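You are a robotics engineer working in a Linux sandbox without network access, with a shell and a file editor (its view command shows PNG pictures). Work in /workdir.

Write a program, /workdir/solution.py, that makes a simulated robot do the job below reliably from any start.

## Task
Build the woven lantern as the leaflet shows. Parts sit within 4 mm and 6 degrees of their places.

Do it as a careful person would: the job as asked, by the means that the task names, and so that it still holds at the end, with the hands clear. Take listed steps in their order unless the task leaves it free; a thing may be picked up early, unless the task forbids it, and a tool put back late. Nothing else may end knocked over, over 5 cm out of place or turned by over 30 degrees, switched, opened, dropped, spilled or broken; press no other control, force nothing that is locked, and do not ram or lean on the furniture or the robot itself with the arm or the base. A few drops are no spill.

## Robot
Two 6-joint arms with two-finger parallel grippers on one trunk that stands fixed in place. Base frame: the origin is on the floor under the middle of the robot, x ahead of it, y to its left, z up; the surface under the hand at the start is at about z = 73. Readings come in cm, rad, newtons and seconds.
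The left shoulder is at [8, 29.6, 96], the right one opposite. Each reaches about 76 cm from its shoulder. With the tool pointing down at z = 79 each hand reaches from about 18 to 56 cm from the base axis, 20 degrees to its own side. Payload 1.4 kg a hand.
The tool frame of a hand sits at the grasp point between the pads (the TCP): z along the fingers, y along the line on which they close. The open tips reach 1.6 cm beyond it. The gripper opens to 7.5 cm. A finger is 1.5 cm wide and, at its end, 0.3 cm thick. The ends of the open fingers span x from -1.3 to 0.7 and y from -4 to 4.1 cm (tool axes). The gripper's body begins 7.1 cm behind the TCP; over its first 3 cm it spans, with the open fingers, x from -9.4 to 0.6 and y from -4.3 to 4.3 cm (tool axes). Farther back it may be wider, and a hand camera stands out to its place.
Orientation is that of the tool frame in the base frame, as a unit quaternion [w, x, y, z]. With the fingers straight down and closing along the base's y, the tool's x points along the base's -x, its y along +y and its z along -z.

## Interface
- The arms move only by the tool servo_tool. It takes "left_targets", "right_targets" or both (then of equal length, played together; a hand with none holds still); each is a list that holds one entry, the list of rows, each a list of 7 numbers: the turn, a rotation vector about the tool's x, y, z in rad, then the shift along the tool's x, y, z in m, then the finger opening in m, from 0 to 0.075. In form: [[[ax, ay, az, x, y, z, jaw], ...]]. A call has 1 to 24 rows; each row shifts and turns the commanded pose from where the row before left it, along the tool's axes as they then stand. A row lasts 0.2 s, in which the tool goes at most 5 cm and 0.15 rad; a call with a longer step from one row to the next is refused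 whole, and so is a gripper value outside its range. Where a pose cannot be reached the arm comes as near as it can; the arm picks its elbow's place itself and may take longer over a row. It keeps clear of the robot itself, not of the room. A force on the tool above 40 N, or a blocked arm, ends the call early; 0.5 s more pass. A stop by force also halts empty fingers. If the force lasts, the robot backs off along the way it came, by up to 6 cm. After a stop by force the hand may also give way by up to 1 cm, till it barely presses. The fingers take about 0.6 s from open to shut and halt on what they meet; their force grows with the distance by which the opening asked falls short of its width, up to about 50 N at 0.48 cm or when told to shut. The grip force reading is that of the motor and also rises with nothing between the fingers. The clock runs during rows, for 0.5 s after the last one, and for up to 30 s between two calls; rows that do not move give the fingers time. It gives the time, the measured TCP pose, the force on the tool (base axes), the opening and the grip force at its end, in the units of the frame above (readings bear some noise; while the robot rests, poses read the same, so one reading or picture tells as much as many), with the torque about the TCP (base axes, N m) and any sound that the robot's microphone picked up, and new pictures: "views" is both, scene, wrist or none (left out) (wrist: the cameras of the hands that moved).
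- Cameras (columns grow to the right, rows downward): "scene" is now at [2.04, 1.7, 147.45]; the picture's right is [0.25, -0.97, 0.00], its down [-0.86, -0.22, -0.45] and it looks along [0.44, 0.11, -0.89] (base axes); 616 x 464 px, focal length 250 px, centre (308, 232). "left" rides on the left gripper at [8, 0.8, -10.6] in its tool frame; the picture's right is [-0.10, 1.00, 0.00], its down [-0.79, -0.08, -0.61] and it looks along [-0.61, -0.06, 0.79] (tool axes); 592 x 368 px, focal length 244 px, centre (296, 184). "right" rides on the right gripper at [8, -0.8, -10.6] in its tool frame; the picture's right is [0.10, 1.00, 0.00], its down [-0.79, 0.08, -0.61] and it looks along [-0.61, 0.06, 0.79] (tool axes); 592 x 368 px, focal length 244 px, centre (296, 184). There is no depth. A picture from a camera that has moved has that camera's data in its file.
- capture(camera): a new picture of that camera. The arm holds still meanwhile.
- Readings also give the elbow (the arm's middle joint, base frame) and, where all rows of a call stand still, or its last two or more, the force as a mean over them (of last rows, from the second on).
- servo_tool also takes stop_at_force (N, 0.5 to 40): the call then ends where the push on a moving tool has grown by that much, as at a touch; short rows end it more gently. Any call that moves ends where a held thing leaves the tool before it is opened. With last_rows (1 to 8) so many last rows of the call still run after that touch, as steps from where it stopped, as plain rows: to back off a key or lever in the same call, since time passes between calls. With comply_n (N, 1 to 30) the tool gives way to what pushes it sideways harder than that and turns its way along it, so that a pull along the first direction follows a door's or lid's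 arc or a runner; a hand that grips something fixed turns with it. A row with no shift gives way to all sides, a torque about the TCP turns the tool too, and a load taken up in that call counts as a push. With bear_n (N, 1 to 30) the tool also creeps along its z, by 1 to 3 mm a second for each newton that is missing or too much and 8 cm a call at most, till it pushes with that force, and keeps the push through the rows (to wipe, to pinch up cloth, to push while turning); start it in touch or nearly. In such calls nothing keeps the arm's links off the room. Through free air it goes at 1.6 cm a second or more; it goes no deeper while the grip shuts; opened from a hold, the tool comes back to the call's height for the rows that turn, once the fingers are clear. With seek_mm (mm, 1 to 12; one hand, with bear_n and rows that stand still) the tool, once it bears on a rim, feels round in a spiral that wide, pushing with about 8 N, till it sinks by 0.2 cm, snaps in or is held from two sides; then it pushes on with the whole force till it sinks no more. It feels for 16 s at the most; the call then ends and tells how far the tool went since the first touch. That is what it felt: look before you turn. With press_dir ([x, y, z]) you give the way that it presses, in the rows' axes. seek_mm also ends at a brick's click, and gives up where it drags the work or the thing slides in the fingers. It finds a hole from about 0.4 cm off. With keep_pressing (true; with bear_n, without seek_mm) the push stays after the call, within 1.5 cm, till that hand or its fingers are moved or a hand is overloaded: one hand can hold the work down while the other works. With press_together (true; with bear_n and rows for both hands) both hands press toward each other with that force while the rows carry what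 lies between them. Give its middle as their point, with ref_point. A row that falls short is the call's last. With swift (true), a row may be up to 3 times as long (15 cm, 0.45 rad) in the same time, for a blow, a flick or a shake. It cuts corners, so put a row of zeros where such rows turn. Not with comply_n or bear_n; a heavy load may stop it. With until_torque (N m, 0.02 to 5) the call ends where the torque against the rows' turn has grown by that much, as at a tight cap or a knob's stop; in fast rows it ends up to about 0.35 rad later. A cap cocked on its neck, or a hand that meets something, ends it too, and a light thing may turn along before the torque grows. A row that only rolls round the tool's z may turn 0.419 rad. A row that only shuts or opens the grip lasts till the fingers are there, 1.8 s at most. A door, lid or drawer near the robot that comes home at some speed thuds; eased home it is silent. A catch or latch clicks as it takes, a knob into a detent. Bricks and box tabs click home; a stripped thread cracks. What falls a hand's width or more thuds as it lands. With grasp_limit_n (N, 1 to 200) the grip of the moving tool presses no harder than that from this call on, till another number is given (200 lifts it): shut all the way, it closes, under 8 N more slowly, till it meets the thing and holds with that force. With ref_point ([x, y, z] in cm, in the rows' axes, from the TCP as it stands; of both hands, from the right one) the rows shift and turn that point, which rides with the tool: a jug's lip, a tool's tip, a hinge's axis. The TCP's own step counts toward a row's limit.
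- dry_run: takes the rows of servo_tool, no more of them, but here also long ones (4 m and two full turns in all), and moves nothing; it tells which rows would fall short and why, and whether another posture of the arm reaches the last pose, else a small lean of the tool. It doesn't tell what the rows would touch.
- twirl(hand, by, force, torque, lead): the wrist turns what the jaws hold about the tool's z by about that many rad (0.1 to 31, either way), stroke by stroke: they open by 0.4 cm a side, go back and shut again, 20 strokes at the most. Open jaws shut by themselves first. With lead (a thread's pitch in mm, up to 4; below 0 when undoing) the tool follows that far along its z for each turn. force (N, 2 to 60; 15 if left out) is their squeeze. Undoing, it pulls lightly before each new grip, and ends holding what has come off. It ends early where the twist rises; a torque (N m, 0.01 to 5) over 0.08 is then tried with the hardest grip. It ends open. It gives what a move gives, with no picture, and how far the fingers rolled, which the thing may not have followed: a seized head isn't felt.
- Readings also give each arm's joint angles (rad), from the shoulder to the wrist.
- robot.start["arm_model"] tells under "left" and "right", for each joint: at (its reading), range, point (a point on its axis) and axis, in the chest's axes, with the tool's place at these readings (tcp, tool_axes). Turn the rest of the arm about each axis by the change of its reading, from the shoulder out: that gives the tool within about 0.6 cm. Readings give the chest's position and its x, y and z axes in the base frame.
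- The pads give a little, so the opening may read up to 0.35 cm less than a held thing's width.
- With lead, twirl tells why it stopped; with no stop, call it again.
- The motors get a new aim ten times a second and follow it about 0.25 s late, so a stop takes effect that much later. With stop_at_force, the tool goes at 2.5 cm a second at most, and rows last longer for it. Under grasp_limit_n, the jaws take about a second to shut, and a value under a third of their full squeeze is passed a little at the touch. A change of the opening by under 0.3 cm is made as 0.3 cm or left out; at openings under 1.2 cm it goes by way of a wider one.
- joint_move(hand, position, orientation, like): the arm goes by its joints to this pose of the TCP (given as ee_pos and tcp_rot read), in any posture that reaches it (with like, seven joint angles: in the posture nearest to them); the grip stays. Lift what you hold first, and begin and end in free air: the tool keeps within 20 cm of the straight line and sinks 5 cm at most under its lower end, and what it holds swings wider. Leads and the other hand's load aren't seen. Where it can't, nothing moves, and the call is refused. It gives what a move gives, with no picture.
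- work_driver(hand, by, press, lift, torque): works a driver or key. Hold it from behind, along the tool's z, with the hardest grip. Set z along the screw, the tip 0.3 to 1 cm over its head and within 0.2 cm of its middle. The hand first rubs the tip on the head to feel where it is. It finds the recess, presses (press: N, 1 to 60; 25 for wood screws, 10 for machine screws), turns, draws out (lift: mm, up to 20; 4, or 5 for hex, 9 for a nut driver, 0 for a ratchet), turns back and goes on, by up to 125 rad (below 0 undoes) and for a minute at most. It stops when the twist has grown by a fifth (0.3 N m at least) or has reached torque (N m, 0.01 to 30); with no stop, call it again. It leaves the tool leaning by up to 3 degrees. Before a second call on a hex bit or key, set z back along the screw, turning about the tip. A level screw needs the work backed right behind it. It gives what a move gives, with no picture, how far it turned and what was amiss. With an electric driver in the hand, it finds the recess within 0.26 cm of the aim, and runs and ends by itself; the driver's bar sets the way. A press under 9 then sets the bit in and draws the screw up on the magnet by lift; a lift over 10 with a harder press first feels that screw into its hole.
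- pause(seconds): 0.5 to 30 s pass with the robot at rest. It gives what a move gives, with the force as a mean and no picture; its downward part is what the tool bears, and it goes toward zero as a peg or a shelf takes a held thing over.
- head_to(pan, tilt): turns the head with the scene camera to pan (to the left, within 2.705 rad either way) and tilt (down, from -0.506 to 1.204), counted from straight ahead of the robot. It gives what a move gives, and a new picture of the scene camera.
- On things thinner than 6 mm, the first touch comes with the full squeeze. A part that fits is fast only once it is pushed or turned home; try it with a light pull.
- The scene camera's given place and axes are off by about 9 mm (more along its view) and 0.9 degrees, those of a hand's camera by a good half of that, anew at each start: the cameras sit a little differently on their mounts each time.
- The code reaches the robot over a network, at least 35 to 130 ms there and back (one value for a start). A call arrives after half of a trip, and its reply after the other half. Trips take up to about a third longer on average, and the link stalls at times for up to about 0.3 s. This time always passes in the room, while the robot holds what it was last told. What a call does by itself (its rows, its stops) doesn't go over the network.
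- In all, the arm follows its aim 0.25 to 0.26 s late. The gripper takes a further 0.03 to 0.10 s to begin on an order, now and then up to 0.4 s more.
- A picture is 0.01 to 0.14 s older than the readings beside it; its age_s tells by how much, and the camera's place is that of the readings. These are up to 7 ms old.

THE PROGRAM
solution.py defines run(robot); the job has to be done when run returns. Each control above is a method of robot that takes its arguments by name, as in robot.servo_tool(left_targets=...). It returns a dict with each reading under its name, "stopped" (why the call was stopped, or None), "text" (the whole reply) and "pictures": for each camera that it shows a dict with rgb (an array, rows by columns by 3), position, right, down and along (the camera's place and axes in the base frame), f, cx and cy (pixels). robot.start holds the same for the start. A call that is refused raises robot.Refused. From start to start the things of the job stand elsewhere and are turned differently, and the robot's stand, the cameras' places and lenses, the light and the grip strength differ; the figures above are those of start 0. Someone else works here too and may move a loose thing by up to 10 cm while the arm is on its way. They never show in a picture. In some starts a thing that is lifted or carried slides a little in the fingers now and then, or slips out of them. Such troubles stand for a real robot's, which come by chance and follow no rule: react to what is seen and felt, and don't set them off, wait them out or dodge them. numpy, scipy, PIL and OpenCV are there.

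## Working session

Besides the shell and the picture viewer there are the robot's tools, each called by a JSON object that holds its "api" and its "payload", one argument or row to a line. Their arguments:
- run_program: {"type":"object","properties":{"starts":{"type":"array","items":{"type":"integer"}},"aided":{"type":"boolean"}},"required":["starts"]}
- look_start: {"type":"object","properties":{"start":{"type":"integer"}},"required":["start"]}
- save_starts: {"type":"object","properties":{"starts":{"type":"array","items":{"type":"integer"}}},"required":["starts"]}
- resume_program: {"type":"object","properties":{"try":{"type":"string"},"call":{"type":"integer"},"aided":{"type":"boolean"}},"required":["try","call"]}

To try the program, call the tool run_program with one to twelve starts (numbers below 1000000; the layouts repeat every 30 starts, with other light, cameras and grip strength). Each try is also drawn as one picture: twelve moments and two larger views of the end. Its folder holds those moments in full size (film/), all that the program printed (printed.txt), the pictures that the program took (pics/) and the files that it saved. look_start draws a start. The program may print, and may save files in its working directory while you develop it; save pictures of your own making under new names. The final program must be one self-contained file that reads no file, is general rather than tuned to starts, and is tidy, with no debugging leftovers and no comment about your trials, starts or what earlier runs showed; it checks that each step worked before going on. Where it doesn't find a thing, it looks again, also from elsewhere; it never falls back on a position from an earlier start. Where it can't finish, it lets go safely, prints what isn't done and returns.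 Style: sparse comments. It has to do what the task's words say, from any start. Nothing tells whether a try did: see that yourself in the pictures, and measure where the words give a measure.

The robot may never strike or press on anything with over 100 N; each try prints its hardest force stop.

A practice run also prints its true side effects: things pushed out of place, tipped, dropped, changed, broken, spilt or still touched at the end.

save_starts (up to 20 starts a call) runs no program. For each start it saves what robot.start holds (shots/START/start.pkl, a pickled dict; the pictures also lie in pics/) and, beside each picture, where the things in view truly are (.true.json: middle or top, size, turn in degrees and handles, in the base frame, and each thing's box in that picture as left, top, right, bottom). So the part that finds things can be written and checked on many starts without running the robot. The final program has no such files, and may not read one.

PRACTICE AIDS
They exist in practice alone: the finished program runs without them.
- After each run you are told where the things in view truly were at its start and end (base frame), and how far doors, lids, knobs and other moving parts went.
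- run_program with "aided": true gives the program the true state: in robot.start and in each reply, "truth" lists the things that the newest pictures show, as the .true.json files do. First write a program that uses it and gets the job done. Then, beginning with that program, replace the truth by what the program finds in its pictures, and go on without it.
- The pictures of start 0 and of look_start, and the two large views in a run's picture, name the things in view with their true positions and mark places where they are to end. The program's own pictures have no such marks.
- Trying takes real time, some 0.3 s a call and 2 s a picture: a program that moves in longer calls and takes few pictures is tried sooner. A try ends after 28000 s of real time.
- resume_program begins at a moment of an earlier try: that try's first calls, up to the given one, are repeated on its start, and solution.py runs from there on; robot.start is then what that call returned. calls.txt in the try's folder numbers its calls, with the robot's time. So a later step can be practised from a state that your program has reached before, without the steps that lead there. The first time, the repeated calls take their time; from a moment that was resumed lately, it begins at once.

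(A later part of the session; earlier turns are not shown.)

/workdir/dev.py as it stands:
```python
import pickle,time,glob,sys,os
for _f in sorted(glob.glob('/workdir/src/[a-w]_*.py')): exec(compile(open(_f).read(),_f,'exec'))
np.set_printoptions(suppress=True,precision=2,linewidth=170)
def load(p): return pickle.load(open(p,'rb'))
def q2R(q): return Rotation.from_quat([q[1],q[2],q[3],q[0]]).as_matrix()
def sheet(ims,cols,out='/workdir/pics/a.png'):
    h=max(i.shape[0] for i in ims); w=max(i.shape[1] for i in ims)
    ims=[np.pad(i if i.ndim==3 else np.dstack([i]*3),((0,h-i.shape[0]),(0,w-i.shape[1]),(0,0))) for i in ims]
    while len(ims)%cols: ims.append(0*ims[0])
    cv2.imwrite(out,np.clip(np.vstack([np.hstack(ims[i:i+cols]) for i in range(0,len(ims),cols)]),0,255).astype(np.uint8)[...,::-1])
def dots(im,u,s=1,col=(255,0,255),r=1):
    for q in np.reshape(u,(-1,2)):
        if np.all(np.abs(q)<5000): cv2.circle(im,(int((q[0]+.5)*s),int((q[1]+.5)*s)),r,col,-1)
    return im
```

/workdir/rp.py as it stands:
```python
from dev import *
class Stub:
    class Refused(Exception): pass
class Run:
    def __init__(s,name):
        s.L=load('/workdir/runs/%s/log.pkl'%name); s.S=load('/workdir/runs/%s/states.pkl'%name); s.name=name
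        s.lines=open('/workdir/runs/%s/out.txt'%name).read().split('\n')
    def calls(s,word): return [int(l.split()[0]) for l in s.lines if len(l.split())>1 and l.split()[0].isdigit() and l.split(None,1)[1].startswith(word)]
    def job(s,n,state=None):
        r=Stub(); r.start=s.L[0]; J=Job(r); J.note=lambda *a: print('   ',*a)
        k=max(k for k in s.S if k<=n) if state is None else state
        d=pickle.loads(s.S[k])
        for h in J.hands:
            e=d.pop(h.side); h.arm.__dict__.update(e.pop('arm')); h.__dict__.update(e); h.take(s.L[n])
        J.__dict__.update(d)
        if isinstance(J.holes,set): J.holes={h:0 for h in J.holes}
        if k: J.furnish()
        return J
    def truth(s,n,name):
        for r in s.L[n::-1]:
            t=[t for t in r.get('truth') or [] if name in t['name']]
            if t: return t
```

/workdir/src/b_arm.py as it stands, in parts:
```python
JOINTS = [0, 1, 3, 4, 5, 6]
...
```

```bash
cd /workdir && awk '$1>=95 && $1<=240' runs/036_start91/out.txt | cut -c1-170 | grep -v "   top" | head -150
```

```text
100 offer right [-0.47  0.8  -0.14] [0.   0.   0.01] 1.7859888333907636
108 over 6 1.11 [ 0.19 -0.02 -0.  ] 1.0 [ 4.77 -0.02 16.81] [-0.51  0.   -0.5 ] 0.97 True
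110    in 1.13 1.16 [-0.18  0.03 -0.01] -1.2
111    in 0.78 0.94 [ 0.09  0.04 -0.  ] 0.2
112    in 0.43 0.58 [ 0.06  0.1  -0.01] 1.3
113    in 0.18 0.37 [ 0.07 -0.04  0.01] 0.2
114    in -0.07 0.01 [-0.05 -0.04  0.  ] 0.9
115    in -0.32 -0.27 [-0.01  0.01 -0.  ] 0.3
116    in -0.57 -0.47 [-0.01 -0.07  0.01] -0.1
117    in -0.82 -0.66 [0.16 0.   0.01] -0.6
118    in -1.07 -1.01 [-0.02  0.01 -0.  ] -0.3
119    in -1.32 -1.16 [ 0.03 -0.01  0.  ] 1.3
120    in -1.57 -1.34 [ 0.04 -0.06  0.01] 0.2
121    in -1.82 -1.65 [-0.09 -0.03  0.  ] -0.1
122    in -2.07 -1.7 [-0.06 -0.04  0.  ] 7.6
128 count [0, 6, 7] [-0.34  0.    0.44]
128 STEP add_rib
131 rack right 1 [-0.09  0.09 18.1 ] 1.6610933906697662
139 offer right [-0.48  0.7  -0.23] [-0.01  0.    0.  ] 1.7234580026400306
148 over 1 0.84 [ 0.06  0.17 -0.  ] 1.0 [ 4.54  0.   16.65] [-0.49  0.   -0.74] 0.94 True
150    in 0.82 0.82 [-0.13  0.07 -0.  ] -0.1
151    in 0.47 0.46 [-0.05 -0.01 -0.01] -0.1
152    in 0.22 0.22 [-0.03  0.02 -0.  ] 1.0
153    in -0.03 0.06 [0.06 0.08 0.02] 0.7
154    in -0.28 -0.19 [-0.05  0.07  0.  ] 0.4
155    in -0.53 -0.45 [ 0.02 -0.05 -0.  ] -0.1
156    in -0.78 -0.62 [ 0.05 -0.08 -0.01] 0.2
157    in -1.03 -0.87 [ 0.09 -0.04  0.  ] -0.0
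158    in -1.28 -1.12 [ 0.01 -0.05 -0.01] 0.6
159    in -1.53 -1.48 [-0.03 -0.05 -0.01] 0.2
160    in -1.78 -1.61 [ 0.08 -0.05 -0.  ] 4.7
166 count [0, 1, 6] [-0.98 -1.45  0.37]
166 STEP add_rib
167 stray? [40.  6.] 0.13 [ 39.04 -11.89]
168 stray? [40. 24.] 0.31 [37.85 15.84]
169 stray? [22.  6.] 0.42 [37.11 15.77]
174 stray left 0.2 0 [32.16 16.18 78.4  35.73 23.43 62.2 ]
180 stray right 0.07 0 [20.68  9.78 83.18 30.13 15.65 68.9 ]
183 stray? [58.  6.] 0.06 [43.15 -3.88]
184 stray? [22. 24.] 0.5 [38.01 16.21]
188 stray left 0.14 0 [34.27 15.3  85.93 31.49 29.58 96.7 ]
193 stray right 0.08 0 [33.57 17.3  66.8  41.66 22.87 51.6 ]
197 stray? [ 40. -12.] 0.12 [ 39.18 -15.73]
201 rack right 4 [-0.02  0.01 18.1 ] 2.0
210 offer right [-0.72  1.   -0.13] [-0.    0.    0.01] 1.5954829767264647
220 over 7 0.46 [ 1.19 -0.54 -0.  ] 0.54 [ 4.65  0.   16.93] [-0.42  0.   -0.45] 0.61 True
220 TROUBLE add_rib a hole of the foot is not in its place
225 survey {'wide openwork band': array([46.4, 36.8]), 'narrow openwork band': array([49.2, 58. ]), 'crown': array([ 53.6, -25.2]), 'striped band': array([32.8, -8.8]), '
227 foot [-0.   -0.    0.11 -0.54  0.86 -0.05] 0.8035714285714286
228 over 7 0.41 [-0.26  0.17  0.  ] 0.17 [ 7.44  0.12 15.85] [-0.52 -0.01 -0.41] 0.35 True
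228 TROUBLE add_rib a hole of the foot is not in its place
234 survey {'crown': array([ 53.6, -25.2]), 'wide openwork band': array([46.4, 37.2]), 'narrow openwork band': array([49.2, 58. ]), 'striped band': array([32.8, -8.8]), '
236 foot [ 0.   -0.   -0.    0.02 -0.01 -0.06] 0.7901785714285714
238 over 7 0.41 [-0.16  0.    0.  ] 0.38 [ 7.29  0.13 15.92] [-0.52 -0.01 -0.41] 0.3 True
238 TROUBLE add_rib a hole of the foot is not in its place
```

```bash
cd /workdir && cat > q.py <<'E'
from rp import *
np.set_printoptions(precision=2,suppress=True,linewidth=200)
R=Run('036_start91')
last=None
for n in range(len(R.L)):
    t=R.L[n].get('truth') or []
    f=[x for x in t if 'foot' in x['name']]
    if f:
        v=np.r_[f[0]['middle'][:2],f[0]['turn'] if 'turn' in f[0] else 0]
        if last is None: print(f[0])
        if last is None or np.abs(v-last).max()>0.06: print(n,v); last=v
E
python3 q.py
```

```text
Traceback (most recent call last):
  File "/workdir/q.py", line 9, in <module>
    v=np.r_[f[0]['middle'][:2],f[0]['turn'] if 'turn' in f[0] else 0]
            ~~~~^^^^^^^^^^
KeyError: 'middle'
```

```bash
cd /workdir && cat tr2.py; cat > q.py <<'E'
from rp import *
np.set_printoptions(precision=2,suppress=True,linewidth=200)
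R=Run('036_start91')
print([x for x in R.L[20]['truth'] if 'foot' in x['name']][0])
print([x for x in R.L[160]['truth'] if 'rib' in x['name']][0])
E
python3 q.py; python3 tr2.py 036_start91 | cut -c1-200 | tail -40
```

```text
from rp import *
R=Run(sys.argv[1]); last={}
for i,r in enumerate(R.L):
    T=r.get('truth') or []
    for t in T:
        if 'foot' in t['name']: foot=np.array(t['centre']); yaw=np.radians(t['yaw'])
    out=[]
    for t in T:
        d=np.array(t['centre'])-foot
        if 'rib' in t['name'] and 4<np.hypot(*d[:2])<5.5 and abs(d[2]-8)<0.3:
            a=heading(d)-yaw; k=int(np.round(a/(np.pi/4)))%8; o=level(yaw+k*np.pi/4)
            e=np.round([d@o-4.84,d@np.cross(Z,o)],2)
            if k not in last or np.abs(e-last[k]).max()>0.02: out.append('%d:%s'%(k,e)); last[k]=e
    if out: print(i,foot[:2],' '.join(out),[l[:40] for l in R.lines if l.startswith('%d '%i)][:1])
{'name': 'drilled lantern foot', 'centre': [32.6, 18.0, 74.5], 'size': [16.0, 16.0, 3.1], 'yaw': 102.0, 'tilt': 0, 'foot_top_z': [73.0, 76.1]}
{'name': 'cane rib', 'centre': [36.7, 15.7, 82.5], 'size': [0.8, 0.8, 18.1], 'yaw': 132.0, 'tilt': 12, 'foot_top_z': [73.6, 91.4]}
52 [32.7 18. ] 5:[0.1  0.11] ['52    in -1.05 -1.07 [-0.17 -0.13 -0.01]']
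56 [32.7 18. ] 5:[0.04 0.19] ['56    top [-0.06  0.02 -0.01]']
57 [32.7 18. ] 5:[-0.26  0.11] []
78 [32.7 18. ] 5:[-0.18  0.17] ['78    in -0.75 -0.67 [-0.11  0.   -0.02]']
80 [32.7 18. ] 6:[ 0.04 -0.12] ['80    in -1.25 -1.17 [-0.18 -0.04 -0.03]']
83 [32.7 18. ] 6:[-0.25 -0.06] []
118 [32.7 18. ] 5:[-0.23  0.25] ['118    in -1.07 -1.01 [-0.02  0.01 -0.  ']
120 [32.7 18. ] 4:[-0.13  0.02] ['120    in -1.57 -1.34 [ 0.04 -0.06  0.01']
123 [32.7 18. ] 4:[-0.03  0.  ] ['123    top [ 0.01  0.21 -0.04]']
124 [32.7 18. ] 4:[-0.13  0.02] ['124    top [-0.04  0.12 -0.03]']
125 [32.7 18. ] 4:[-0.23  0.04] []
128 [32.7 18. ] 6:[-0.17 -0.17] ['128 count [0, 6, 7] [-0.34  0.    0.44]']
157 [32.7 18. ] 6:[-0.19 -0.27] ['157    in -1.03 -0.87 [ 0.09 -0.04  0.  ']
159 [32.7 18. ] 7:[-0.21  0.03] ['159    in -1.53 -1.48 [-0.03 -0.05 -0.01']
160 [32.7 18. ] 7:[-0.07 -0.  ] ['160    in -1.78 -1.61 [ 0.08 -0.05 -0.  ']
162 [32.7 18. ] 7:[-0.21  0.03] ['162    top [-0.03 -0.02 -0.01]']
163 [32.7 18. ] 7:[-0.26  0.11] []
165 [32.7 18. ] 7:[-0.32  0.2 ] []
166 [32. 19.] 5:[-0.28  0.08] 6:[-0.32 -0.31] 7:[-0.28  0.75] 4:[-0.22 -0.03] ['166 count [0, 1, 6] [-0.98 -1.45  0.37]']
167 [32. 19.] 7:[-0.37  0.26] ['167 stray? [40.  6.] 0.13 [ 39.04 -11.89']
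228 [32. 19.] 5:[-0.33  0.39] 6:[-0.28 -0.22] ['228 over 7 0.41 [-0.26  0.17  0.  ] 0.17']
248 [32. 19.] 4:[-0.19  0.07] []
269 [32. 19.] 5:[-0.46  0.44] ['269    in -1.31 -1.21 [ 0.28 -0.02  0.04']
270 [32. 19.] 5:[-0.32 -0.5 ] ['270    in -1.56 -1.47 [ 0.26 -0.01  0.04']
271 [32. 19.] 6:[-0.25 -0.12] ['271    in -1.81 -1.78 [-0.   -0.01 -0.  ']
274 [32. 19.] 6:[-0.22 -0.03] 7:[-0.42  0.35] ['274    in -2.56 -2.44 [-0.05 -0.05 -0.  ']
275 [32. 19.] 6:[-0.32  0.  ] []
277 [32. 19.] 5:[-0.36 -0.64] []
281 [32. 19.] 7:[-0.33  0.39] ['281    in 0.19 0.35 [ 0.15 -0.1   0.03] ']
282 [32.  18.9] 5:[-0.5  -0.59] 6:[-0.29  0.1 ] 7:[-0.24  0.44] 4:[-0.32  0.  ] ['282    in 0.19 0.19 [-0.    0.15 -0.01] ']
284 [32.  18.9] 5:[-0.41 -0.55] ['284    in -0.06 -0.02 [ 0.1  -0.    0.01']
285 [32.  18.9] 5:[-0.45 -0.68] 4:[-0.22 -0.03] ['285    in -0.31 -0.3 [ 0.12 -0.09  0.02]']
286 [32.  18.9] 5:[-0.54 -0.73] 4:[-0.25 -0.12] ['286    in -0.56 -0.53 [ 0.3  -0.06  0.05']
289 [31.9 18.8] 5:[-0.31 -0.42] 6:[-0.22  0.05] 7:[-0.29  0.38] 4:[-0.28 -0.14] []
```

```bash
cd /workdir && cat > q.py <<'E'
from rp import *
np.set_printoptions(precision=2,suppress=True,linewidth=200)
R=Run('036_start91')
for n in range(160,170):
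    r=R.L[n]; f=[x for x in r['truth'] if 'foot' in x['name']]
    print(n,r['time'],r['left_ee_pos'],r['left_finger_gap'],np.array(r['left_joint angles'])[JOINTS],r['left_contact_force'],r.get('left_mean force'),f and (f[0]['centre'],f[0]['yaw'],f[0]['tilt']))
    print('     ',[(x['centre'],x['tilt']) for x in r['truth'] if 'rib' in x['name'] and x['centre'][1]>5])
ims=[R.L[n]['pictures']['left']['rgb'] for n in (128,148,166,167,220,228)]
sheet(ims,2)
E
python3 q.py
```

```text
160 349.7 [34.28, 20.9, 90.13] 0.68 [0.41 0.05 2.09 0.72 1.78 0.13] [0.3, -1.1, 4.6] None ([32.7, 18.0, 74.5], 102.0, 0)
      [([36.7, 15.7, 82.5], 12), ([37.3, 18.7, 82.5], 12), ([35.3, 22.0, 82.5], 169), ([33.7, 13.5, 82.5], 168)]
161 350.6 [34.28, 20.9, 90.14] 0.68 [0.41 0.05 2.09 0.72 1.78 0.13] [0.0, -0.5, 2.9] None ([32.7, 18.0, 74.5], 102.0, 0)
      [([36.7, 15.7, 82.5], 12), ([37.3, 18.7, 82.5], 12), ([35.3, 22.0, 82.5], 169), ([33.7, 13.5, 82.5], 168)]
162 351.5 [34.18, 20.85, 90.11] 0.68 [0.41 0.04 2.1  0.71 1.79 0.13] [0.4, -1.6, 4.4] None ([32.7, 18.0, 74.5], 102.0, 0)
      [([36.7, 15.7, 82.5], 12), ([37.3, 18.7, 82.5], 12), ([35.2, 21.9, 82.5], 168), ([33.7, 13.5, 82.5], 168)]
163 353.8 [34.2, 20.87, 90.12] 1.67 [0.41 0.04 2.1  0.71 1.79 0.13] [0.8, 0.0, 0.0] [-0.11, -0.08, 0.18] ([32.7, 18.0, 74.5], 102.0, 0)
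      [([36.7, 15.7, 82.5], 12), ([37.3, 18.7, 82.5], 12), ([35.1, 21.9, 82.5], 168), ([33.7, 13.5, 82.5], 168)]
164 355.0 [33.69, 20.39, 93.46] 1.67 [ 0.43 -0.    2.01  0.85  1.79  0.14] [-0.1, 0.1, 0.3] None ([32.7, 18.0, 74.5], 102.0, 0)
      [([36.7, 15.7, 82.5], 12), ([37.3, 18.7, 82.5], 12), ([35.1, 21.9, 82.5], 168), ([33.7, 13.5, 82.5], 168)]
165 360.8 [35.8, 20.4, 92.4] 1.67 [0.06 0.48 1.57 1.34 1.28 0.84] [-1.7, -0.3, -0.6] None ([32.7, 18.0, 74.5], 102.0, 0)
      [([36.7, 15.7, 82.5], 12), ([37.3, 18.7, 82.5], 12), ([35.0, 21.9, 82.5], 168), ([33.7, 13.5, 82.5], 168)]
166 362.5 [36.02, 20.32, 92.39] 7.48 [0.05 0.48 1.57 1.34 1.27 0.85] [-0.2, -0.2, 0.7] [-0.12, -0.3, 0.54] ([32.0, 19.0, 74.5], 108.0, 0)
      [([36.1, 17.0, 82.5], 12), ([36.4, 20.1, 82.5], 12), ([33.4, 23.4, 82.5], 167), ([33.4, 14.6, 82.5], 168)]
167 367.7 [36.35, 8.4, 95.13] 7.48 [ 0.61  0.5   1.3   1.26  1.54 -0.01] [-1.9, 1.6, -0.6] [-1.62, 0.71, -0.89] ([32.0, 19.0, 74.5], 108.0, 0)
      [([36.1, 17.0, 82.5], 12), ([36.4, 20.1, 82.5], 12), ([33.8, 23.1, 82.5], 167), ([33.4, 14.6, 82.5], 168)]
168 372.2 [35.77, 24.4, 94.8] 7.48 [ 0.17  0.23  1.68  1.16  1.54 -0.01] [1.3, -0.2, 0.0] [1.08, -0.3, 0.7] ([32.0, 19.0, 74.5], 108.0, 0)
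      [([36.1, 17.0, 82.5], 12), ([36.4, 20.1, 82.5], 12), ([33.8, 23.1, 82.5], 167), ([33.4, 14.6, 82.5], 168)]
169 377.4 [19.9, 10.03, 94.85] 7.48 [ 0.95  0.01  1.94  1.14  1.54 -0.04] [1.5, -0.4, -0.2] [0.35, -0.96, 0.36] ([32.0, 19.0, 74.5], 108.0, 0)
      [([36.1, 17.0, 82.5], 12), ([36.4, 20.1, 82.5], 12), ([33.8, 23.1, 82.5], 167), ([33.4, 14.6, 82.5], 168)]
```

View /workdir/pics/a.png

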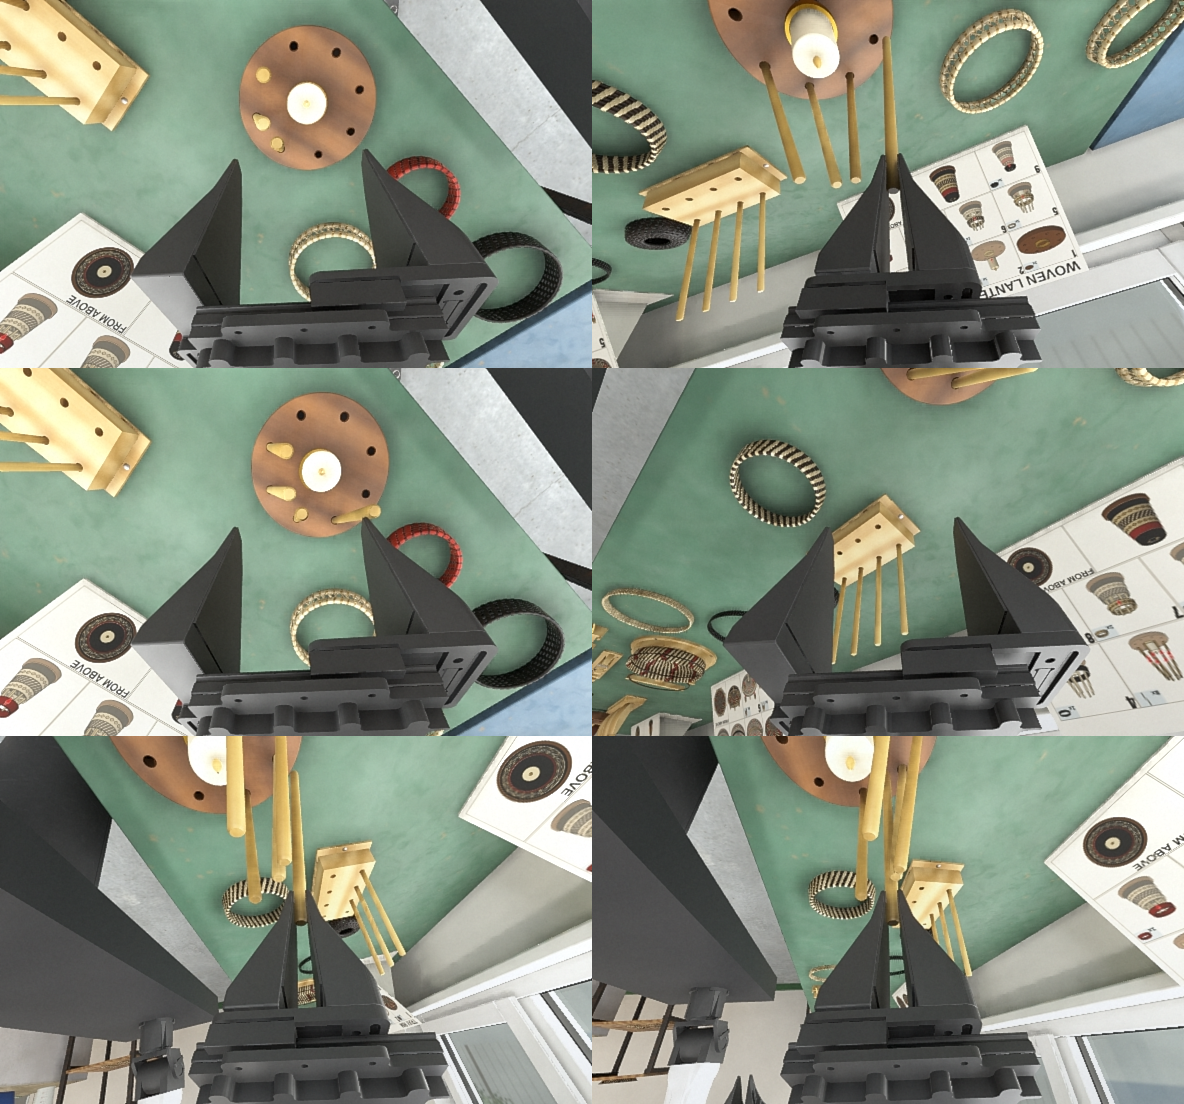

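```bash
cd /workdir && cat src/c_view.py
```

```text
def table_colour(picture):
    rgb = picture["rgb"].astype(float)
    greenness = rgb[..., 1] - rgb[..., ::2].max(2)
    return rgb[greenness >= 0.6 * np.percentile(greenness, 97)].mean(0) + 1


class View:
    """A picture together with the pose of the camera that took it. What lies behind the hidden balls is unknown."""

    def __init__(self, picture, T=None, table=None, hidden=()):
        self.rgb = picture["rgb"].astype(np.float32)
        self.f, self.centre = picture["f"], np.array([picture["cx"], picture["cy"]]) - 0.5
        axes = np.stack([picture["right"], picture["down"], picture["along"]], 1)
        self.T = pose(picture["position"], turn(turn_of(axes))) if T is None else T
        table = table_colour(picture) if table is None else table
        mask = np.zeros(self.rgb.shape[:2], np.uint8)
        for ball in hidden:
            depth = (ball[:3] - self.eye) @ self.T[:3, 2]
            if depth > 2 * ball[3]:
                cv2.circle(mask, self.pixel(ball[:3]).round().astype(int).tolist(), int(self.f * ball[3] / depth) + 4, 1, -1)
        self.rgb[mask > 0] = np.nan
        self.red = self.rgb[..., 0]
        self.green = self.rgb[..., 1] - self.red
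        self.cane = self.rgb[..., 1] - 1.08 * table[1] / table[2] * self.rgb[..., 2]
        self.tint = np.log((self.rgb + 5) / (table + 5))
        warm, dark = (self.tint[..., 0] - self.tint[..., 1] - 0.04) / 0.1, (-self.tint[..., 1] - 0.4) / 0.25
        self.thing = np.clip(np.maximum(warm, dark), 0, 1)

    @property
    def eye(self):
        return self.T[:3, 3]

    def pixel(self, P):
        p = (P - self.eye) @ self.T[:3, :3]
        return self.centre + self.f * p[..., :2] / np.maximum(p[..., 2:], 1e-3)

    def ray(self, u):
        u = (np.asarray(u) - self.centre) / self.f
        return unit(np.concatenate([u, np.ones(u.shape[:-1] + (1,))], -1) @ self.T[:3, :3].T)

    def on_level(self, u, z):
        ray = self.ray(u)
        return self.eye + ray * (z - self.eye[2]) / ray[..., 2:]

    def look(self, image, P):
        return sample(image, self.pixel(P))


def sample(image, u):
    if image.ndim == 3:
        return np.stack([sample(image[..., k], u) for k in range(image.shape[2])], -1)
    return ndimage.map_coordinates(image, [u[..., 1], u[..., 0]], order=1, cval=np.nan)


def find_edges(image, u, normal, reach):
    """How far along each normal the image rises most steeply, and by how much; in colour, any change counts."""
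    steps = np.arange(-reach - 1, reach + 1.01, 0.25)
    profile = sample(image, u[:, None] + steps[:, None] * normal[:, None])
    rise = np.nan_to_num(profile[:, 6:] - profile[:, :-6])
    rise = rise if image.ndim == 2 else np.linalg.norm(rise, axis=-1)
    best, near = rise.argmax(1), np.arange(-6, 7)
    height = rise.max(1)
    window = np.take_along_axis(rise, np.clip(best[:, None] + near, 0, rise.shape[1] - 1), 1)
    weight = np.maximum(window - height[:, None] / 2, 0)
    return steps[best + 3] + 0.25 * (weight @ near) / (weight.sum(1) + 1e-9), height


def fit_outline(views, T, outline, reaches, spread, pivot=np.zeros(3)):
    """Moves a model from pose T until its outline lies on the pictures' edges.

    outline(view, eye, reach) yields (image, least rise, points, tangents, directions of the rise) in the
    model's frame; spread is how far it may turn about its pivot and shift. Returns the pose, its information
    matrix and the share of outline points that found their edge.
    """
    T = T @ pose(pivot)
    first, prior = T, np.diag(1 / np.square(spread))

    def edges(view, reach):
        for image, least, P, along, rising in outline(view, apply(inv(T), view.eye) + pivot, reach):
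            P = P - pivot
            u = view.pixel(apply(T, P))
            normal = unit(view.pixel(apply(T, P + 0.01 * along)) - u + 1e-12)[:, ::-1] * [1, -1]
            normal *= np.sign(np.sum(normal * (view.pixel(apply(T, P + 0.01 * rising)) - u), 1))[:, None]
            shift, rise = find_edges(image, u, normal, reach)
            yield np.c_[P, u + shift[:, None] * normal, normal, rise > least][np.isfinite(sample(view.red, u))]

    def misses(view, found):
        P, edge, normal, _ = np.split(found[found[:, 7] > 0], [3, 5, 7], 1)
        world = apply(T, P)
        u, depth = view.pixel(world), (world - view.eye) @ view.T[:3, 2]
        slope = np.c_[view.f * normal, -np.sum(normal * (u - view.centre), 1)] / depth[:, None] @ view.T[:3, :3].T
        return np.c_[np.cross(world - T[:3, 3], slope), slope, np.sum((edge - u) * normal, 1)]

    for reach in reaches:
        found = [np.vstack([np.zeros((0, 8)), *edges(view, reach)]) for view in views]
        for _ in range(4):
            rows = np.vstack(list(map(misses, views, found)))
            J, miss = rows[:, :6], rows[:, 6]
            weight = 4 / (1 + (miss / (0.25 * reach)) ** 2)
            information = J.T @ (J * weight[:, None])
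            T = nudged(T, np.linalg.solve(information + prior, J.T @ (weight * miss) - prior @ offset(first, T)))
    return T @ pose(-pivot), information, np.sum(np.abs(miss) < max(1, reach / 2)) / max(sum(map(len, found)), 20)


def rim(centre, radius, n):
    """Points, tangents and outward directions of a level circle."""
    out = around(n)
    return centre + radius * out, np.cross(Z, out), out


def fit_fingers(view, gap):
    """The tool's pose, and its information matrix, from the outline of the open fingers.

    The view's pose is that of the camera in the tool frame, as it is read.
    """
    image, curves = np.log(view.rgb.max(2) + 10), []
    for s in (-1, 1):
        z = np.linspace(1, -4.2, 24)
        curves.append((np.c_[FINGER_FRONT + 0 * z, s * (gap / 2 + np.interp(z, FINGER_Z, FINGER_THICK)), z], s * Y))
        z = np.linspace(1, -2.8, 16)
        x = np.interp(z, [-3, -2, -1, 0, 0.5, 1], [-3.72, -3.09, -2.45, -1.8, -1.36, -0.89])
        curves.append((np.c_[x, s * gap / 2 + 0 * z, z], -s * Y))
        curves.append((np.array([[FINGER_FRONT, s * (gap / 2 + y), 1.22] for y in (0.1, 0.15, 0.2)]), X + Z))
    P = np.vstack([c for c, _ in curves])
    along = np.vstack([np.gradient(c, axis=0) for c, _ in curves])
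    out = np.vstack([unit(d) + 0 * c for c, d in curves])
    grid = np.mgrid[-1.2:1.21:0.15, -1.2:1.21:0.15, -1.8:1.81:0.3].reshape(3, -1).T @ view.T[:3, :3].T
    soft, moved = cv2.GaussianBlur(image, (0, 0), 1.5), P + grid[:, None]
    contrast = view.look(soft, moved + 0.17 * out) - view.look(soft, moved - 0.17 * out)
    guess = grid[np.nansum(np.clip(contrast, -0.6, 0.6), 1).argmax()]
    outline = lambda *_: [(image, 0.2, P, along, out)]
    return fit_outline([view], pose(guess), outline, (6, 4, 3, 2, 2), [0.007] * 3 + [0.6] * 3)


def foot_rim(view, eye, reach):
    P, along, out = rim(np.zeros(3), FOOT_R, 96)
    P[out @ eye > FOOT_R, 2] = TABLE - FOOT_TOP
    yield view.green, 15, P, along, out


def foot_outline(view, eye, reach):
    yield from foot_rim(view, eye, reach)
    for hole in HOLE_CIRCLE * around(8):
        yield (view.red, 25, *rim(hole, HOLE_R, 16))


def find_foot(view, near, reach=5):
    """The foot's pose (origin on its top, x toward a hole), the information matrix and the fit's quality."""
    grid = np.mgrid[-reach:reach:0.25, -reach:reach:0.25].reshape(2, -1).T
    spots = np.c_[grid + near[:2, 3], np.full(len(grid), FOOT_TOP)][:, None]
    brown = np.clip(-view.green / 20, -1, 1)
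    contrast = view.look(brown, spots + 7.4 * around(48)) - view.look(brown, spots + 8.6 * around(48))
    T = pose(spots[np.nansum(contrast, 1).argmax(), 0])
    T = fit_outline([view], T, foot_rim, (9, 6), [0.03] * 3 + [2] * 3)[0]
    yaws = np.radians(np.arange(0, 45, 1.0))
    holes = HOLE_CIRCLE * level(yaws[:, None] + np.arange(8) * np.pi / 4)
    darkness = np.nanmean(view.look(cv2.GaussianBlur(view.red, (0, 0), 2), apply(T, holes)), 1)
    T = T @ pose(R=turn(yaws[np.nan_to_num(darkness, nan=255).argmin()] * Z))
    return fit_outline([view], T, foot_outline, (4, 3, 2, 2), [0.1] * 3 + [2] * 3)


def rack_outline(view, eye, reach):
    for out in around(4):
        u = np.linspace(-0.92, 0.92, 24)[:, None]
        along, outward = np.cross(Z, out) + 0 * u, out + 0 * u
        top, plate = (out + u * along) * RACK_BLOCK, (out + u * along) * RACK_PLATE
        facing = out @ (eye - out * RACK_PLATE)
        if facing > 2:
            yield view.red, 20, top, along, -outward
            yield view.green, 15, plate + (TABLE - RACK_TOP) * Z, along, outward
        elif -facing > eye[2] * (out @ (out * (RACK_PLATE - RACK_BLOCK))) / 2.5:
            yield view.green, 15, top, along, outward
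        elif facing < 0:
            yield view.green, 15, plate + (TABLE + 0.6 - RACK_TOP) * Z, along, outward


def find_rack(view, near, reach=5):
    """The rack's pose (origin in the middle of its top), the information matrix and the fit's quality."""
    grid = np.mgrid[-reach:reach:0.25, -reach:reach:0.25, 0:1].reshape(3, -1).T[:, None]
    wood, scores, guesses = np.clip(-view.green / 20, -1, 1) + view.red / 128, [], []
    images, _, P, _, rising = zip(*rack_outline(view, apply(inv(near), view.eye), 0))
    inward = np.vstack([d if image is view.red else -d for image, d in zip(images, rising)])
    for yaw in np.linspace(-0.12, 0.12, 7):
        guesses.append(near @ pose(R=turn(yaw * Z)))
        inside, outside = (view.look(wood, grid + apply(guesses[-1], np.vstack(P) + d * inward)) for d in (0.4, -0.4))
        scores.append(np.nansum(inside - outside, 1))
    i, j = np.unravel_index(np.argmax(scores), np.shape(scores))
    T = fit_outline([view], shifted(guesses[i], grid[j, 0]), rack_outline, (7, 5), [0.03] * 3 + [2] * 3)[0]
    return fit_outline([view], T, rack_outline, (4, 3, 2, 2), [0.1] * 3 + [2] * 3)


def turned_like(T, other):
    """The foot's pose T, with its holes numbered as in the other pose."""
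    eighths = np.round(offset(T, other)[2] / (np.pi / 4))
    return T @ pose(R=turn(eighths * np.pi / 4 * Z))


def whitener(information, jitter):
    covariance = np.linalg.inv(information + 1e-6 * np.eye(6)) + np.diag(np.square(jitter))
    return np.linalg.cholesky(np.linalg.inv(covariance)).T


def calibrate(arm, mount, fingers, sightings, marks, doubt):
    """Fits the joints' errors and the camera's mount to sightings of marks that stand on the table.

    Returns the mount, the marks' poses and the misfit.
    """
    spread = np.r_[[0.012] * 3, [0.05] * 3, [0.002] * 4, [0.007] * 3, [0.5] * 3, [1.5] * 3, doubt * len(marks)]
    seen_tool, finger_weights = fingers[0], whitener(fingers[1], [0.002] * 3 + [0.02] * 3)
    usual = np.mean([s[1] for s in sightings], 0)

    def unpack(x):
        arm.zero, arm.sag, arm.shift = x[:6], np.r_[0, x[6:10], 0], x[16:19]
        return nudged(mount, x[10:16]), [nudged(T, np.r_[0, 0, d, 0]) for T, d in zip(marks, x[19:].reshape(-1, 3))]

    def misses(x):
        camera, poses = unpack(x)
        out = [x / spread, finger_weights @ offset(seen_tool, mount @ inv(camera))]
        out.append((offset(arm.fk(usual), arm.fk(arm.true_angles(usual)))[3:] + arm.shift) / 0.3)
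        for mark, read, believed, seen, information in sightings:
            expected = believed @ inv(arm.fk(arm.true_angles(read)) @ camera) @ poses[mark]
            out.append(whitener(information, [0.003] * 3 + [0.1] * 3) @ offset(turned_like(seen, expected), expected))
        return np.concatenate(out)

    fit = least_squares(misses, np.zeros(len(spread)), x_scale=spread, loss="soft_l1", f_scale=2, max_nfev=12)
    return (*unpack(fit.x), np.sqrt(np.mean(fit.fun[len(spread) + 9:] ** 2)))
```

```bash
cd /workdir && cat src/c_view2.py; cat t60.py
```

```text
def caneness(view):
    return np.clip((view.cane / (view.rgb[..., 1] + 8) - 0.05) / 0.17, 0, 1)


def cane_on_wood(view):
    """Tells cane from the foot's wood too, and in shadow."""
    yellow, warm = view.tint @ np.float32([-1, 2, -1]), view.tint @ np.float32([1, 0, -1])
    return np.prod(np.clip([3.5 * yellow + 1.3, 3 * warm - 0.4, view.red / 20 - 2], 0, 1), 0)


def rib_score(view, image, tops, tips):
    """How well ribs with these ends match the picture: along their length, at the top and at the tip."""
    down = unit(tips - tops)[..., None, :]
    tops, tips = tops[..., None, :], tips[..., None, :]

    def mean(P):
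        values = view.look(image, P)
        return np.nansum(values, -1) / np.maximum(np.isfinite(values).sum(-1), 1)

    def facing(end, side):
        face = RIB_R * np.cross(side, down)
        return end + face * np.sign(np.sum(face * (view.eye - end), -1, keepdims=True))

    body = tops + down * np.linspace(0.5, np.linalg.norm(tips - tops, axis=-1).max() - 0.5, 16)[:, None]
    side, steps = unit(np.cross(down, body - view.eye)), np.array([0.15, 0.35, 0.6])[:, None] * down
    length = sum(mean(body + 0.2 * s * side) - mean(body + 0.62 * s * side) for s in (-1, 1)) / 2
    top, tip = facing(tops, side[..., :1, :]), facing(tips, side[..., -1:, :])
    return length, mean(top + steps) - mean(top - steps), mean(tip - 2 * steps) - mean(tip + 2 * steps)


def rib_outline(shown, top=True):
    """The outline of a rib whose origin is its tip, from `shown` cm above the tip upward."""
    def outline(view, eye, reach):
        face = unit(eye * [1, 1, 0])
        side, out = np.cross(Z, face), level(heading(face) + np.linspace(-0.8, 0.8, 7))
        axis = np.linspace(shown + 0.6, RIB_LEN - 2.5, 30)[:, None] * Z
        for s in (-1, 1):
            yield view.cane, 8, axis + s * RIB_R * side, Z + 0 * axis, -s * side + 0 * axis
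        if top:
            yield view.rgb[..., 2], 12, (RIB_R - 0.07) * out + RIB_LEN * Z, np.cross(Z, out), Z + 0 * out
    return outline


def upright(tip, top, like=np.eye(3)):
    """The pose of a rib from its ends, turned as little as may be from the axes `like`."""
    up = unit(top - tip)
    axis = np.cross(like[:, 2], up)
    return pose(tip, turn(unit(axis + 1e-12) * np.arctan2(np.linalg.norm(axis), like[:, 2] @ up)) @ like)


def fit_rib(views, guess, outline, *how):
    T, _, quality = fit_outline(views, guess, outline, *how)
    return upright(T[:3, 3], apply(T, Z), guess[:3, :3]), quality


def find_standing_rib(view, rib, reach=1.4):
    """The pose of a rib whose tip is known, as at the bottom of a hole, and how sure that is."""
    lean = np.mgrid[-reach:reach + 0.01:0.07, -reach:reach + 0.01:0.07].reshape(2, -1).T
    tip, tops = rib[:3, 3], apply(rib, np.c_[lean, np.full(len(lean), RIB_LEN)])
    length, top, _ = rib_score(view, caneness(view), tops, (tops + tip) / 2)
    best = np.argmax(length + top - 0.3 * np.linalg.norm(lean, axis=1))
    guess = upright(tip, tops[best], rib[:3, :3])
    T = fit_rib([view], guess, rib_outline(5), (4, 3, 2), [0.02] * 3 + [0.1, 0.1, 0.01])[0]
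    return T, min(length[best] + top[best], 2 * length[best] + 0.5)


def find_end_face(view, rib):
    """How far a held rib's top lies beyond where it is thought: there the yellow cane turns grey."""
    slides = np.arange(-1.9, 1.9, 0.03)
    front = 0.95 * RIB_R * level(heading(apply(inv(rib), view.eye)) + np.array([[-0.4], [0], [0.4]]))
    red, blue = (view.look(view.rgb[..., k], apply(rib, front + (RIB_LEN + slides[:, None]) * Z)).mean(0) for k in (0, 2))
    greyer, lighter = (v[10:] - v[:-10] for v in (np.log((blue + 10) / (red + 10)), np.log(blue + 20)))
    edge = greyer + 0.7 * np.maximum(lighter, 0) > 0.13 + 1.5 / (blue[:-10] + 10)
    return slides[10 + edge.argmax()] if edge.any() else np.nan


def find_held_rib(view, held):
    """A rib's pose in the tool frame, which is the view's; the fit's quality; whether its top is as `held` has it."""
    slide, image = find_end_face(view, held), cane_on_wood(view)
    swing, across = np.mgrid[-0.3:0.3:0.008, -0.02:0.021:0.008].reshape(2, -1)
    up = Rotation.from_rotvec(np.c_[across, swing, 0 * swing]).apply(held[:3, 2])
    pivot = (RIB_LEN - 1) * Z
    tops = apply(held, pivot) + (1 + np.nan_to_num(slide)) * up
    length, _, tip = rib_score(view, image, tops, tops - RIB_LEN * up)
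    best = np.argmax(length + tip - 0.5 * np.abs(swing))
    T = upright(tops[best] - RIB_LEN * up[best], tops[best], held[:3, :3])
    out = level(heading(apply(inv(T), view.eye)) + np.r_[np.linspace(-1.1, 1.1, 11), [-np.pi / 2, np.pi / 2] * 6])
    heights = np.r_[[0.1] * 11, np.linspace(0.6, 3, 12)][:, None]
    edges = (RIB_R - 0.03) * out + heights * Z, np.where(heights > 0.1, Z, np.cross(Z, out)), out
    for shown, least, reaches in ((image, 0.1, (3, 2)), (np.dstack([view.rgb, 60 * image]), 8, (1.5, 1.5))):
        outline = lambda *_: [(-shown, least, *edges)]
        T, quality = fit_rib([view], T, outline, reaches, [0.01] * 3 + [1e-3] * 3, pivot)
    return T, min(quality, tip[best]), abs(slide) < 0.75


def find_offered_rib(views, rib):
    """The pose of a rib that the other hand holds out, from pictures of its free end, and how sure that is."""
    images = [caneness(view) for view in views]

    def scores(tops):
        return np.mean([rib_score(view, image, tops, tops - 5 * rib[:3, 2]) for view, image in zip(views, images)], 0)

    tops = apply(rib, np.mgrid[-2.5:2.51:0.12, -2.5:2.51:0.12, 0:1].reshape(3, -1).T + (RIB_LEN - 1.5) * Z)
    tops = tops[scores(tops)[0].argmax()] + np.arange(-1, 4, 0.1)[:, None] * rib[:3, 2]
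    length, top, _ = scores(tops)
    best = np.argmax(length + top)
    guess = shifted(rib, tops[best] - apply(rib, RIB_LEN * Z))
    T = fit_rib(views, guess, rib_outline(8, False), (6, 4, 3, 2), [0.05] * 3 + [0.3] * 3, (RIB_LEN - 1) * Z)[0]
    return T @ pose(((tops[best] - apply(T, RIB_LEN * Z)) @ T[:3, 2]) * Z), length[best] + top[best]


def search_lying_rib(view, near, reach):
    """The best line of cane near a place: its match, and its ends as if it lay on the table."""
    steps, image, lines = np.arange(-reach - 10, reach + 10, 0.2), cane_on_wood(view).astype(np.float32), []
    grid = np.stack(np.meshgrid(steps, steps, [0]), -1)[:, :, 0]
    for yaw in np.arange(0, np.pi, 0.03):
        P = [*near[:2], TABLE + RIB_R] + grid @ turn(yaw * Z).T
        flat = cv2.remap(image, view.pixel(P).astype(np.float32), None, cv2.INTER_LINEAR, borderValue=np.nan)
        ridge = np.fmax((flat + np.roll(flat, 1, 0)) / 2 - np.maximum(np.roll(flat, 5, 0), np.roll(flat, -4, 0)), 0)
        score = cv2.blur(ridge, (int(RIB_LEN / 0.2), 1)) * (np.linalg.norm(grid, axis=-1) < reach) * (P[..., 0] > 12)
        lines.append((score.max(), P.reshape(-1, 3)[score.argmax()] + np.outer([-0.5, 0.5], RIB_LEN * level(yaw))))
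    return max(lines, key=lambda found: found[0])


def find_lying_rib(views, near):
    """The pose of a rib that lies or leans near a place, from pictures from several sides, and its match."""
    scores, ends = zip(*(search_lying_rib(view, near, 7) for view in views))
    planes = [(score * unit(np.cross(*(pair - view.eye))), view.eye) for view, score, pair in zip(views, scores, ends)]
    first = ends[np.argmax(scores)]

    def misses(x):
        pair = x.reshape(2, 3)
        return np.r_[np.ravel([(pair - eye) @ normal for normal, eye in planes]), 0.02 * (pair - first).ravel()]

    tip, top = least_squares(misses, first.ravel(), loss="soft_l1", f_scale=0.05).x.reshape(2, 3)
    up, half = unit(top - tip), RIB_LEN / 2
    middles = (tip + top) / 2 + np.arange(-6, 6, 0.1)[:, None] * up
    matches = [rib_score(view, cane_on_wood(view), middles + half * up, middles - half * up) for view in views]
    length, *at_ends = np.mean(matches, 0)
    best = np.argmax(4 * length + sum(at_ends))
    return upright(middles[best] - half * up, middles[best] + half * up), min(np.median(scores), 1.3 * length[best])


def find_hole(view, hole):
    grid = hole + np.mgrid[-1:1.01:0.1, -1:1.01:0.1, 0:1].reshape(3, -1).T[:, None]
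    contrast = np.nanmean(np.nan_to_num(view.look(view.red, grid + 0.7 * around(12)), nan=100), 1)
    contrast -= np.nan_to_num(view.look(view.red, grid + 0.25 * around(6)), nan=255).mean(1)
    outline = lambda *_: [(view.red, 25, *rim(np.zeros(3), HOLE_R, 24))]
    T, _, quality = fit_outline([view], pose(grid[contrast.argmax(), 0]), outline, (3, 2, 2), [1e-4] * 3 + [0.3, 0.3, 1e-3])
    return T[:3, 3], quality


from dev import *
for s in load('apex.pkl'):
    n=len(find_rib_tops(View(s['pic'],s['T'],s['table']),s['foot'],s['holes']))
    if n!=s['k']: print(s['name'],n,s['k'])
```

```bash
cd /workdir && grep -n "^def \|^class " src/c_view3.py src/c_view4.py; sed -n '/^def anchor/,/^def [a-z_]*(.*:$/p' src/c_view3.py | head -30; sed -n '/^def find_rib_tops/,$p' src/c_view3.py | head -40; cat fake.py | head -90
```

```text
src/c_view3.py:1:class Shape:
src/c_view3.py:47:def band(k, *looks):
src/c_view3.py:64:def spots_in(x0, x1, y0, y1, step):
src/c_view3.py:68:def matcher(view, tint):
src/c_view3.py:91:def find_part(view, shape, near, reach):
src/c_view3.py:105:def find_fallen_part(views, shape, near, taken):
src/c_view3.py:123:def find_held_part(view, shape, held):
src/c_view3.py:133:def search_table(view, names):
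src/c_view3.py:150:def search_rack(view):
src/c_view3.py:158:def search_leaflet(view):
src/c_view4.py:1:def in_the_open(P, eye, solids, beyond):
src/c_view4.py:7:def anchor(views, foot, screens):
src/c_view4.py:23:def find_stacked_part(views, shape, seat, others):
src/c_view4.py:34:def find_rib_tops(view, foot, expected):
# kinematic dry run of the whole job on true layouts
import sys
from dev import *
import dev
A=load('lays.pkl'); G=dev.__dict__
LEAF=load('leaf.pkl')
class Rb:
    Refused=KeyError
def trial(s,verbose=False,edit=None):
    rb=Rb(); rb.start=load(f'shots/{s}/start.pkl'); a=A[s]; ev=[]; worst=[9]
    def note(self,*x):
        if verbose: print(*x)
        if x[0]=='TROUBLE': ev.append('!%s'%x[2])
        if x[0]=='set down': ev.append('ferry-%s-%s(%d,%d)'%(x[1][0],x[2][:4],*x[3][:2]))
        if x[0]=='push' and x[4]<0.6: ev.append('P%s%.1f'%(x[1][:2],x[4]))
        if x[0]=='straighten': ev.append('S%.1f'%x[4])
        if x[0]=='offer': ev.append('H')
        if x[0]=='slide': ev.append('%.1f'%x[2])
        if x[0]=='over' and x[2]<0.5: ev.append('tight%.1f'%x[2])
        if x[0]=='pick' and (abs(x[6]-20)>15): ev.append('%s:t%d'%(x[2][:4],x[6]))
    Job.note=note
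    def play(self,aims,jaw=None,**k):
        if jaw is not None: self.jaw=jaw; self.gap={0:.6*(not k.get('margin',0) and not len(aims)),3.2:2.5}.get(jaw,jaw)
        if len(aims): self.read=self.aim=np.array(aims[-1])
    Hand.play=play; Hand.own_view=lambda s,h=None:None; Hand.view=lambda s,h=None:None
    G['find_part']=lambda v,sh,T,r:(T,1); G['find_held_part']=lambda v,sh,T:(T,1); G['find_standing_rib']=lambda v,T,r=0:(T,2)
    G['find_held_rib']=lambda v,h:(h,1,True); G['find_hole']=lambda v,h:(h,1); G['find_offered_rib']=lambda v,T:(T,2); G['fit_outline']=lambda v,T,*x:(T,0,1)
    rng=np.random.default_rng(s); cnt={}
    def anchor(views,foot,sc):
        if 'v' not in cnt:
            cnt['v']=1; d=[v-foot[:3,3] for v in views]; ev.append('V(%s)'%','.join('%d/%d/%d'%(np.degrees(heading(-x)),np.degrees(np.arccos(unit(x)[2])),np.linalg.norm(x)) for x in d))
        return foot,1
    G['anchor']=anchor; Hand.view=lambda s,h=None:(s.T@s.mount)[:3,3]
    def stacked(views,shape,seat,others):
        k=round(seat[2,3]); cnt[k]=cnt.get(k,0)+1
        return (0.35*level(rng.uniform(0,7)) if cnt[k]<4 else np.zeros(3)),1
    G['find_stacked_part']=stacked
    def tops(view,foot,exp):
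        cnt['t']=cnt.get('t',0)+1; sl=rng.uniform(.3,.6,8)*rng.choice([-1,1],8)*(cnt['t']==9); o=around(8)@foot[:3,:3].T
        P=np.r_[foot[:2,3],RIB_TOP]+2.65*o+sl[:,None]*np.cross(Z,o); return {h:P[h] for h in sorted(exp)}
    G['find_rib_tops']=tops
    def cal(self,hand,marks,doubt):
        n=0
        for T,_,views in marks:
            for v in views: n+=not self.look_at(hand,T[:3,3],*v)
        if n: ev.append('nolook%d'%n)
        hand.calibrated=True; return [m[0] for m in marks]
    Job.calibrate_hand=cal
    def bear(self):
        for h in self.hands: h.park()
        self.foot=pose([*a['foot']['centre'][:2],75],turn(np.radians(a['foot']['yaw'])*Z)); self.rack=pose([*a['ribs'].mean(0),RACK_TOP]); self.leaflet=LEAF[s]
        self.at={n:pose([*(a[n]['centre'][:2] if n in a else (26,68)),73]) for n in list(SHAPES)[1:]}
        if edit: edit(self)
        self.furnish()
        self.calibrate_hand(self.left,[(self.foot,0,((0, 0, 17), (0.7, 0.35, 14), (0, 0.6, 16), (-0.7, 0.35, 14))),(self.rack,0,((0, 0.3, 20), (0.5, 0.6, 19)))],0)
    Job.get_bearings=bear
    Job.see_load=lambda s,h:None; Job.candle_stands=lambda s:True
    def rec(self): raise SystemError
    Job.recover=rec
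    t=time.time(); J=Job(rb)
    try: J.build()
    except SystemError: ev.append('FAIL holes=%d placed=%d'%(len(J.holes),len(J.placed)))
    out=' '.join(ev)
    for k in range(8,1,-1): out=out.replace('H '*k,'H%d '%k)
    print(s,out,'%ds'%(time.time()-t),flush=True); return J
if __name__=='__main__':
    for s in sys.argv[1:]: trial(int(s.strip('v')),'v' in s)
```

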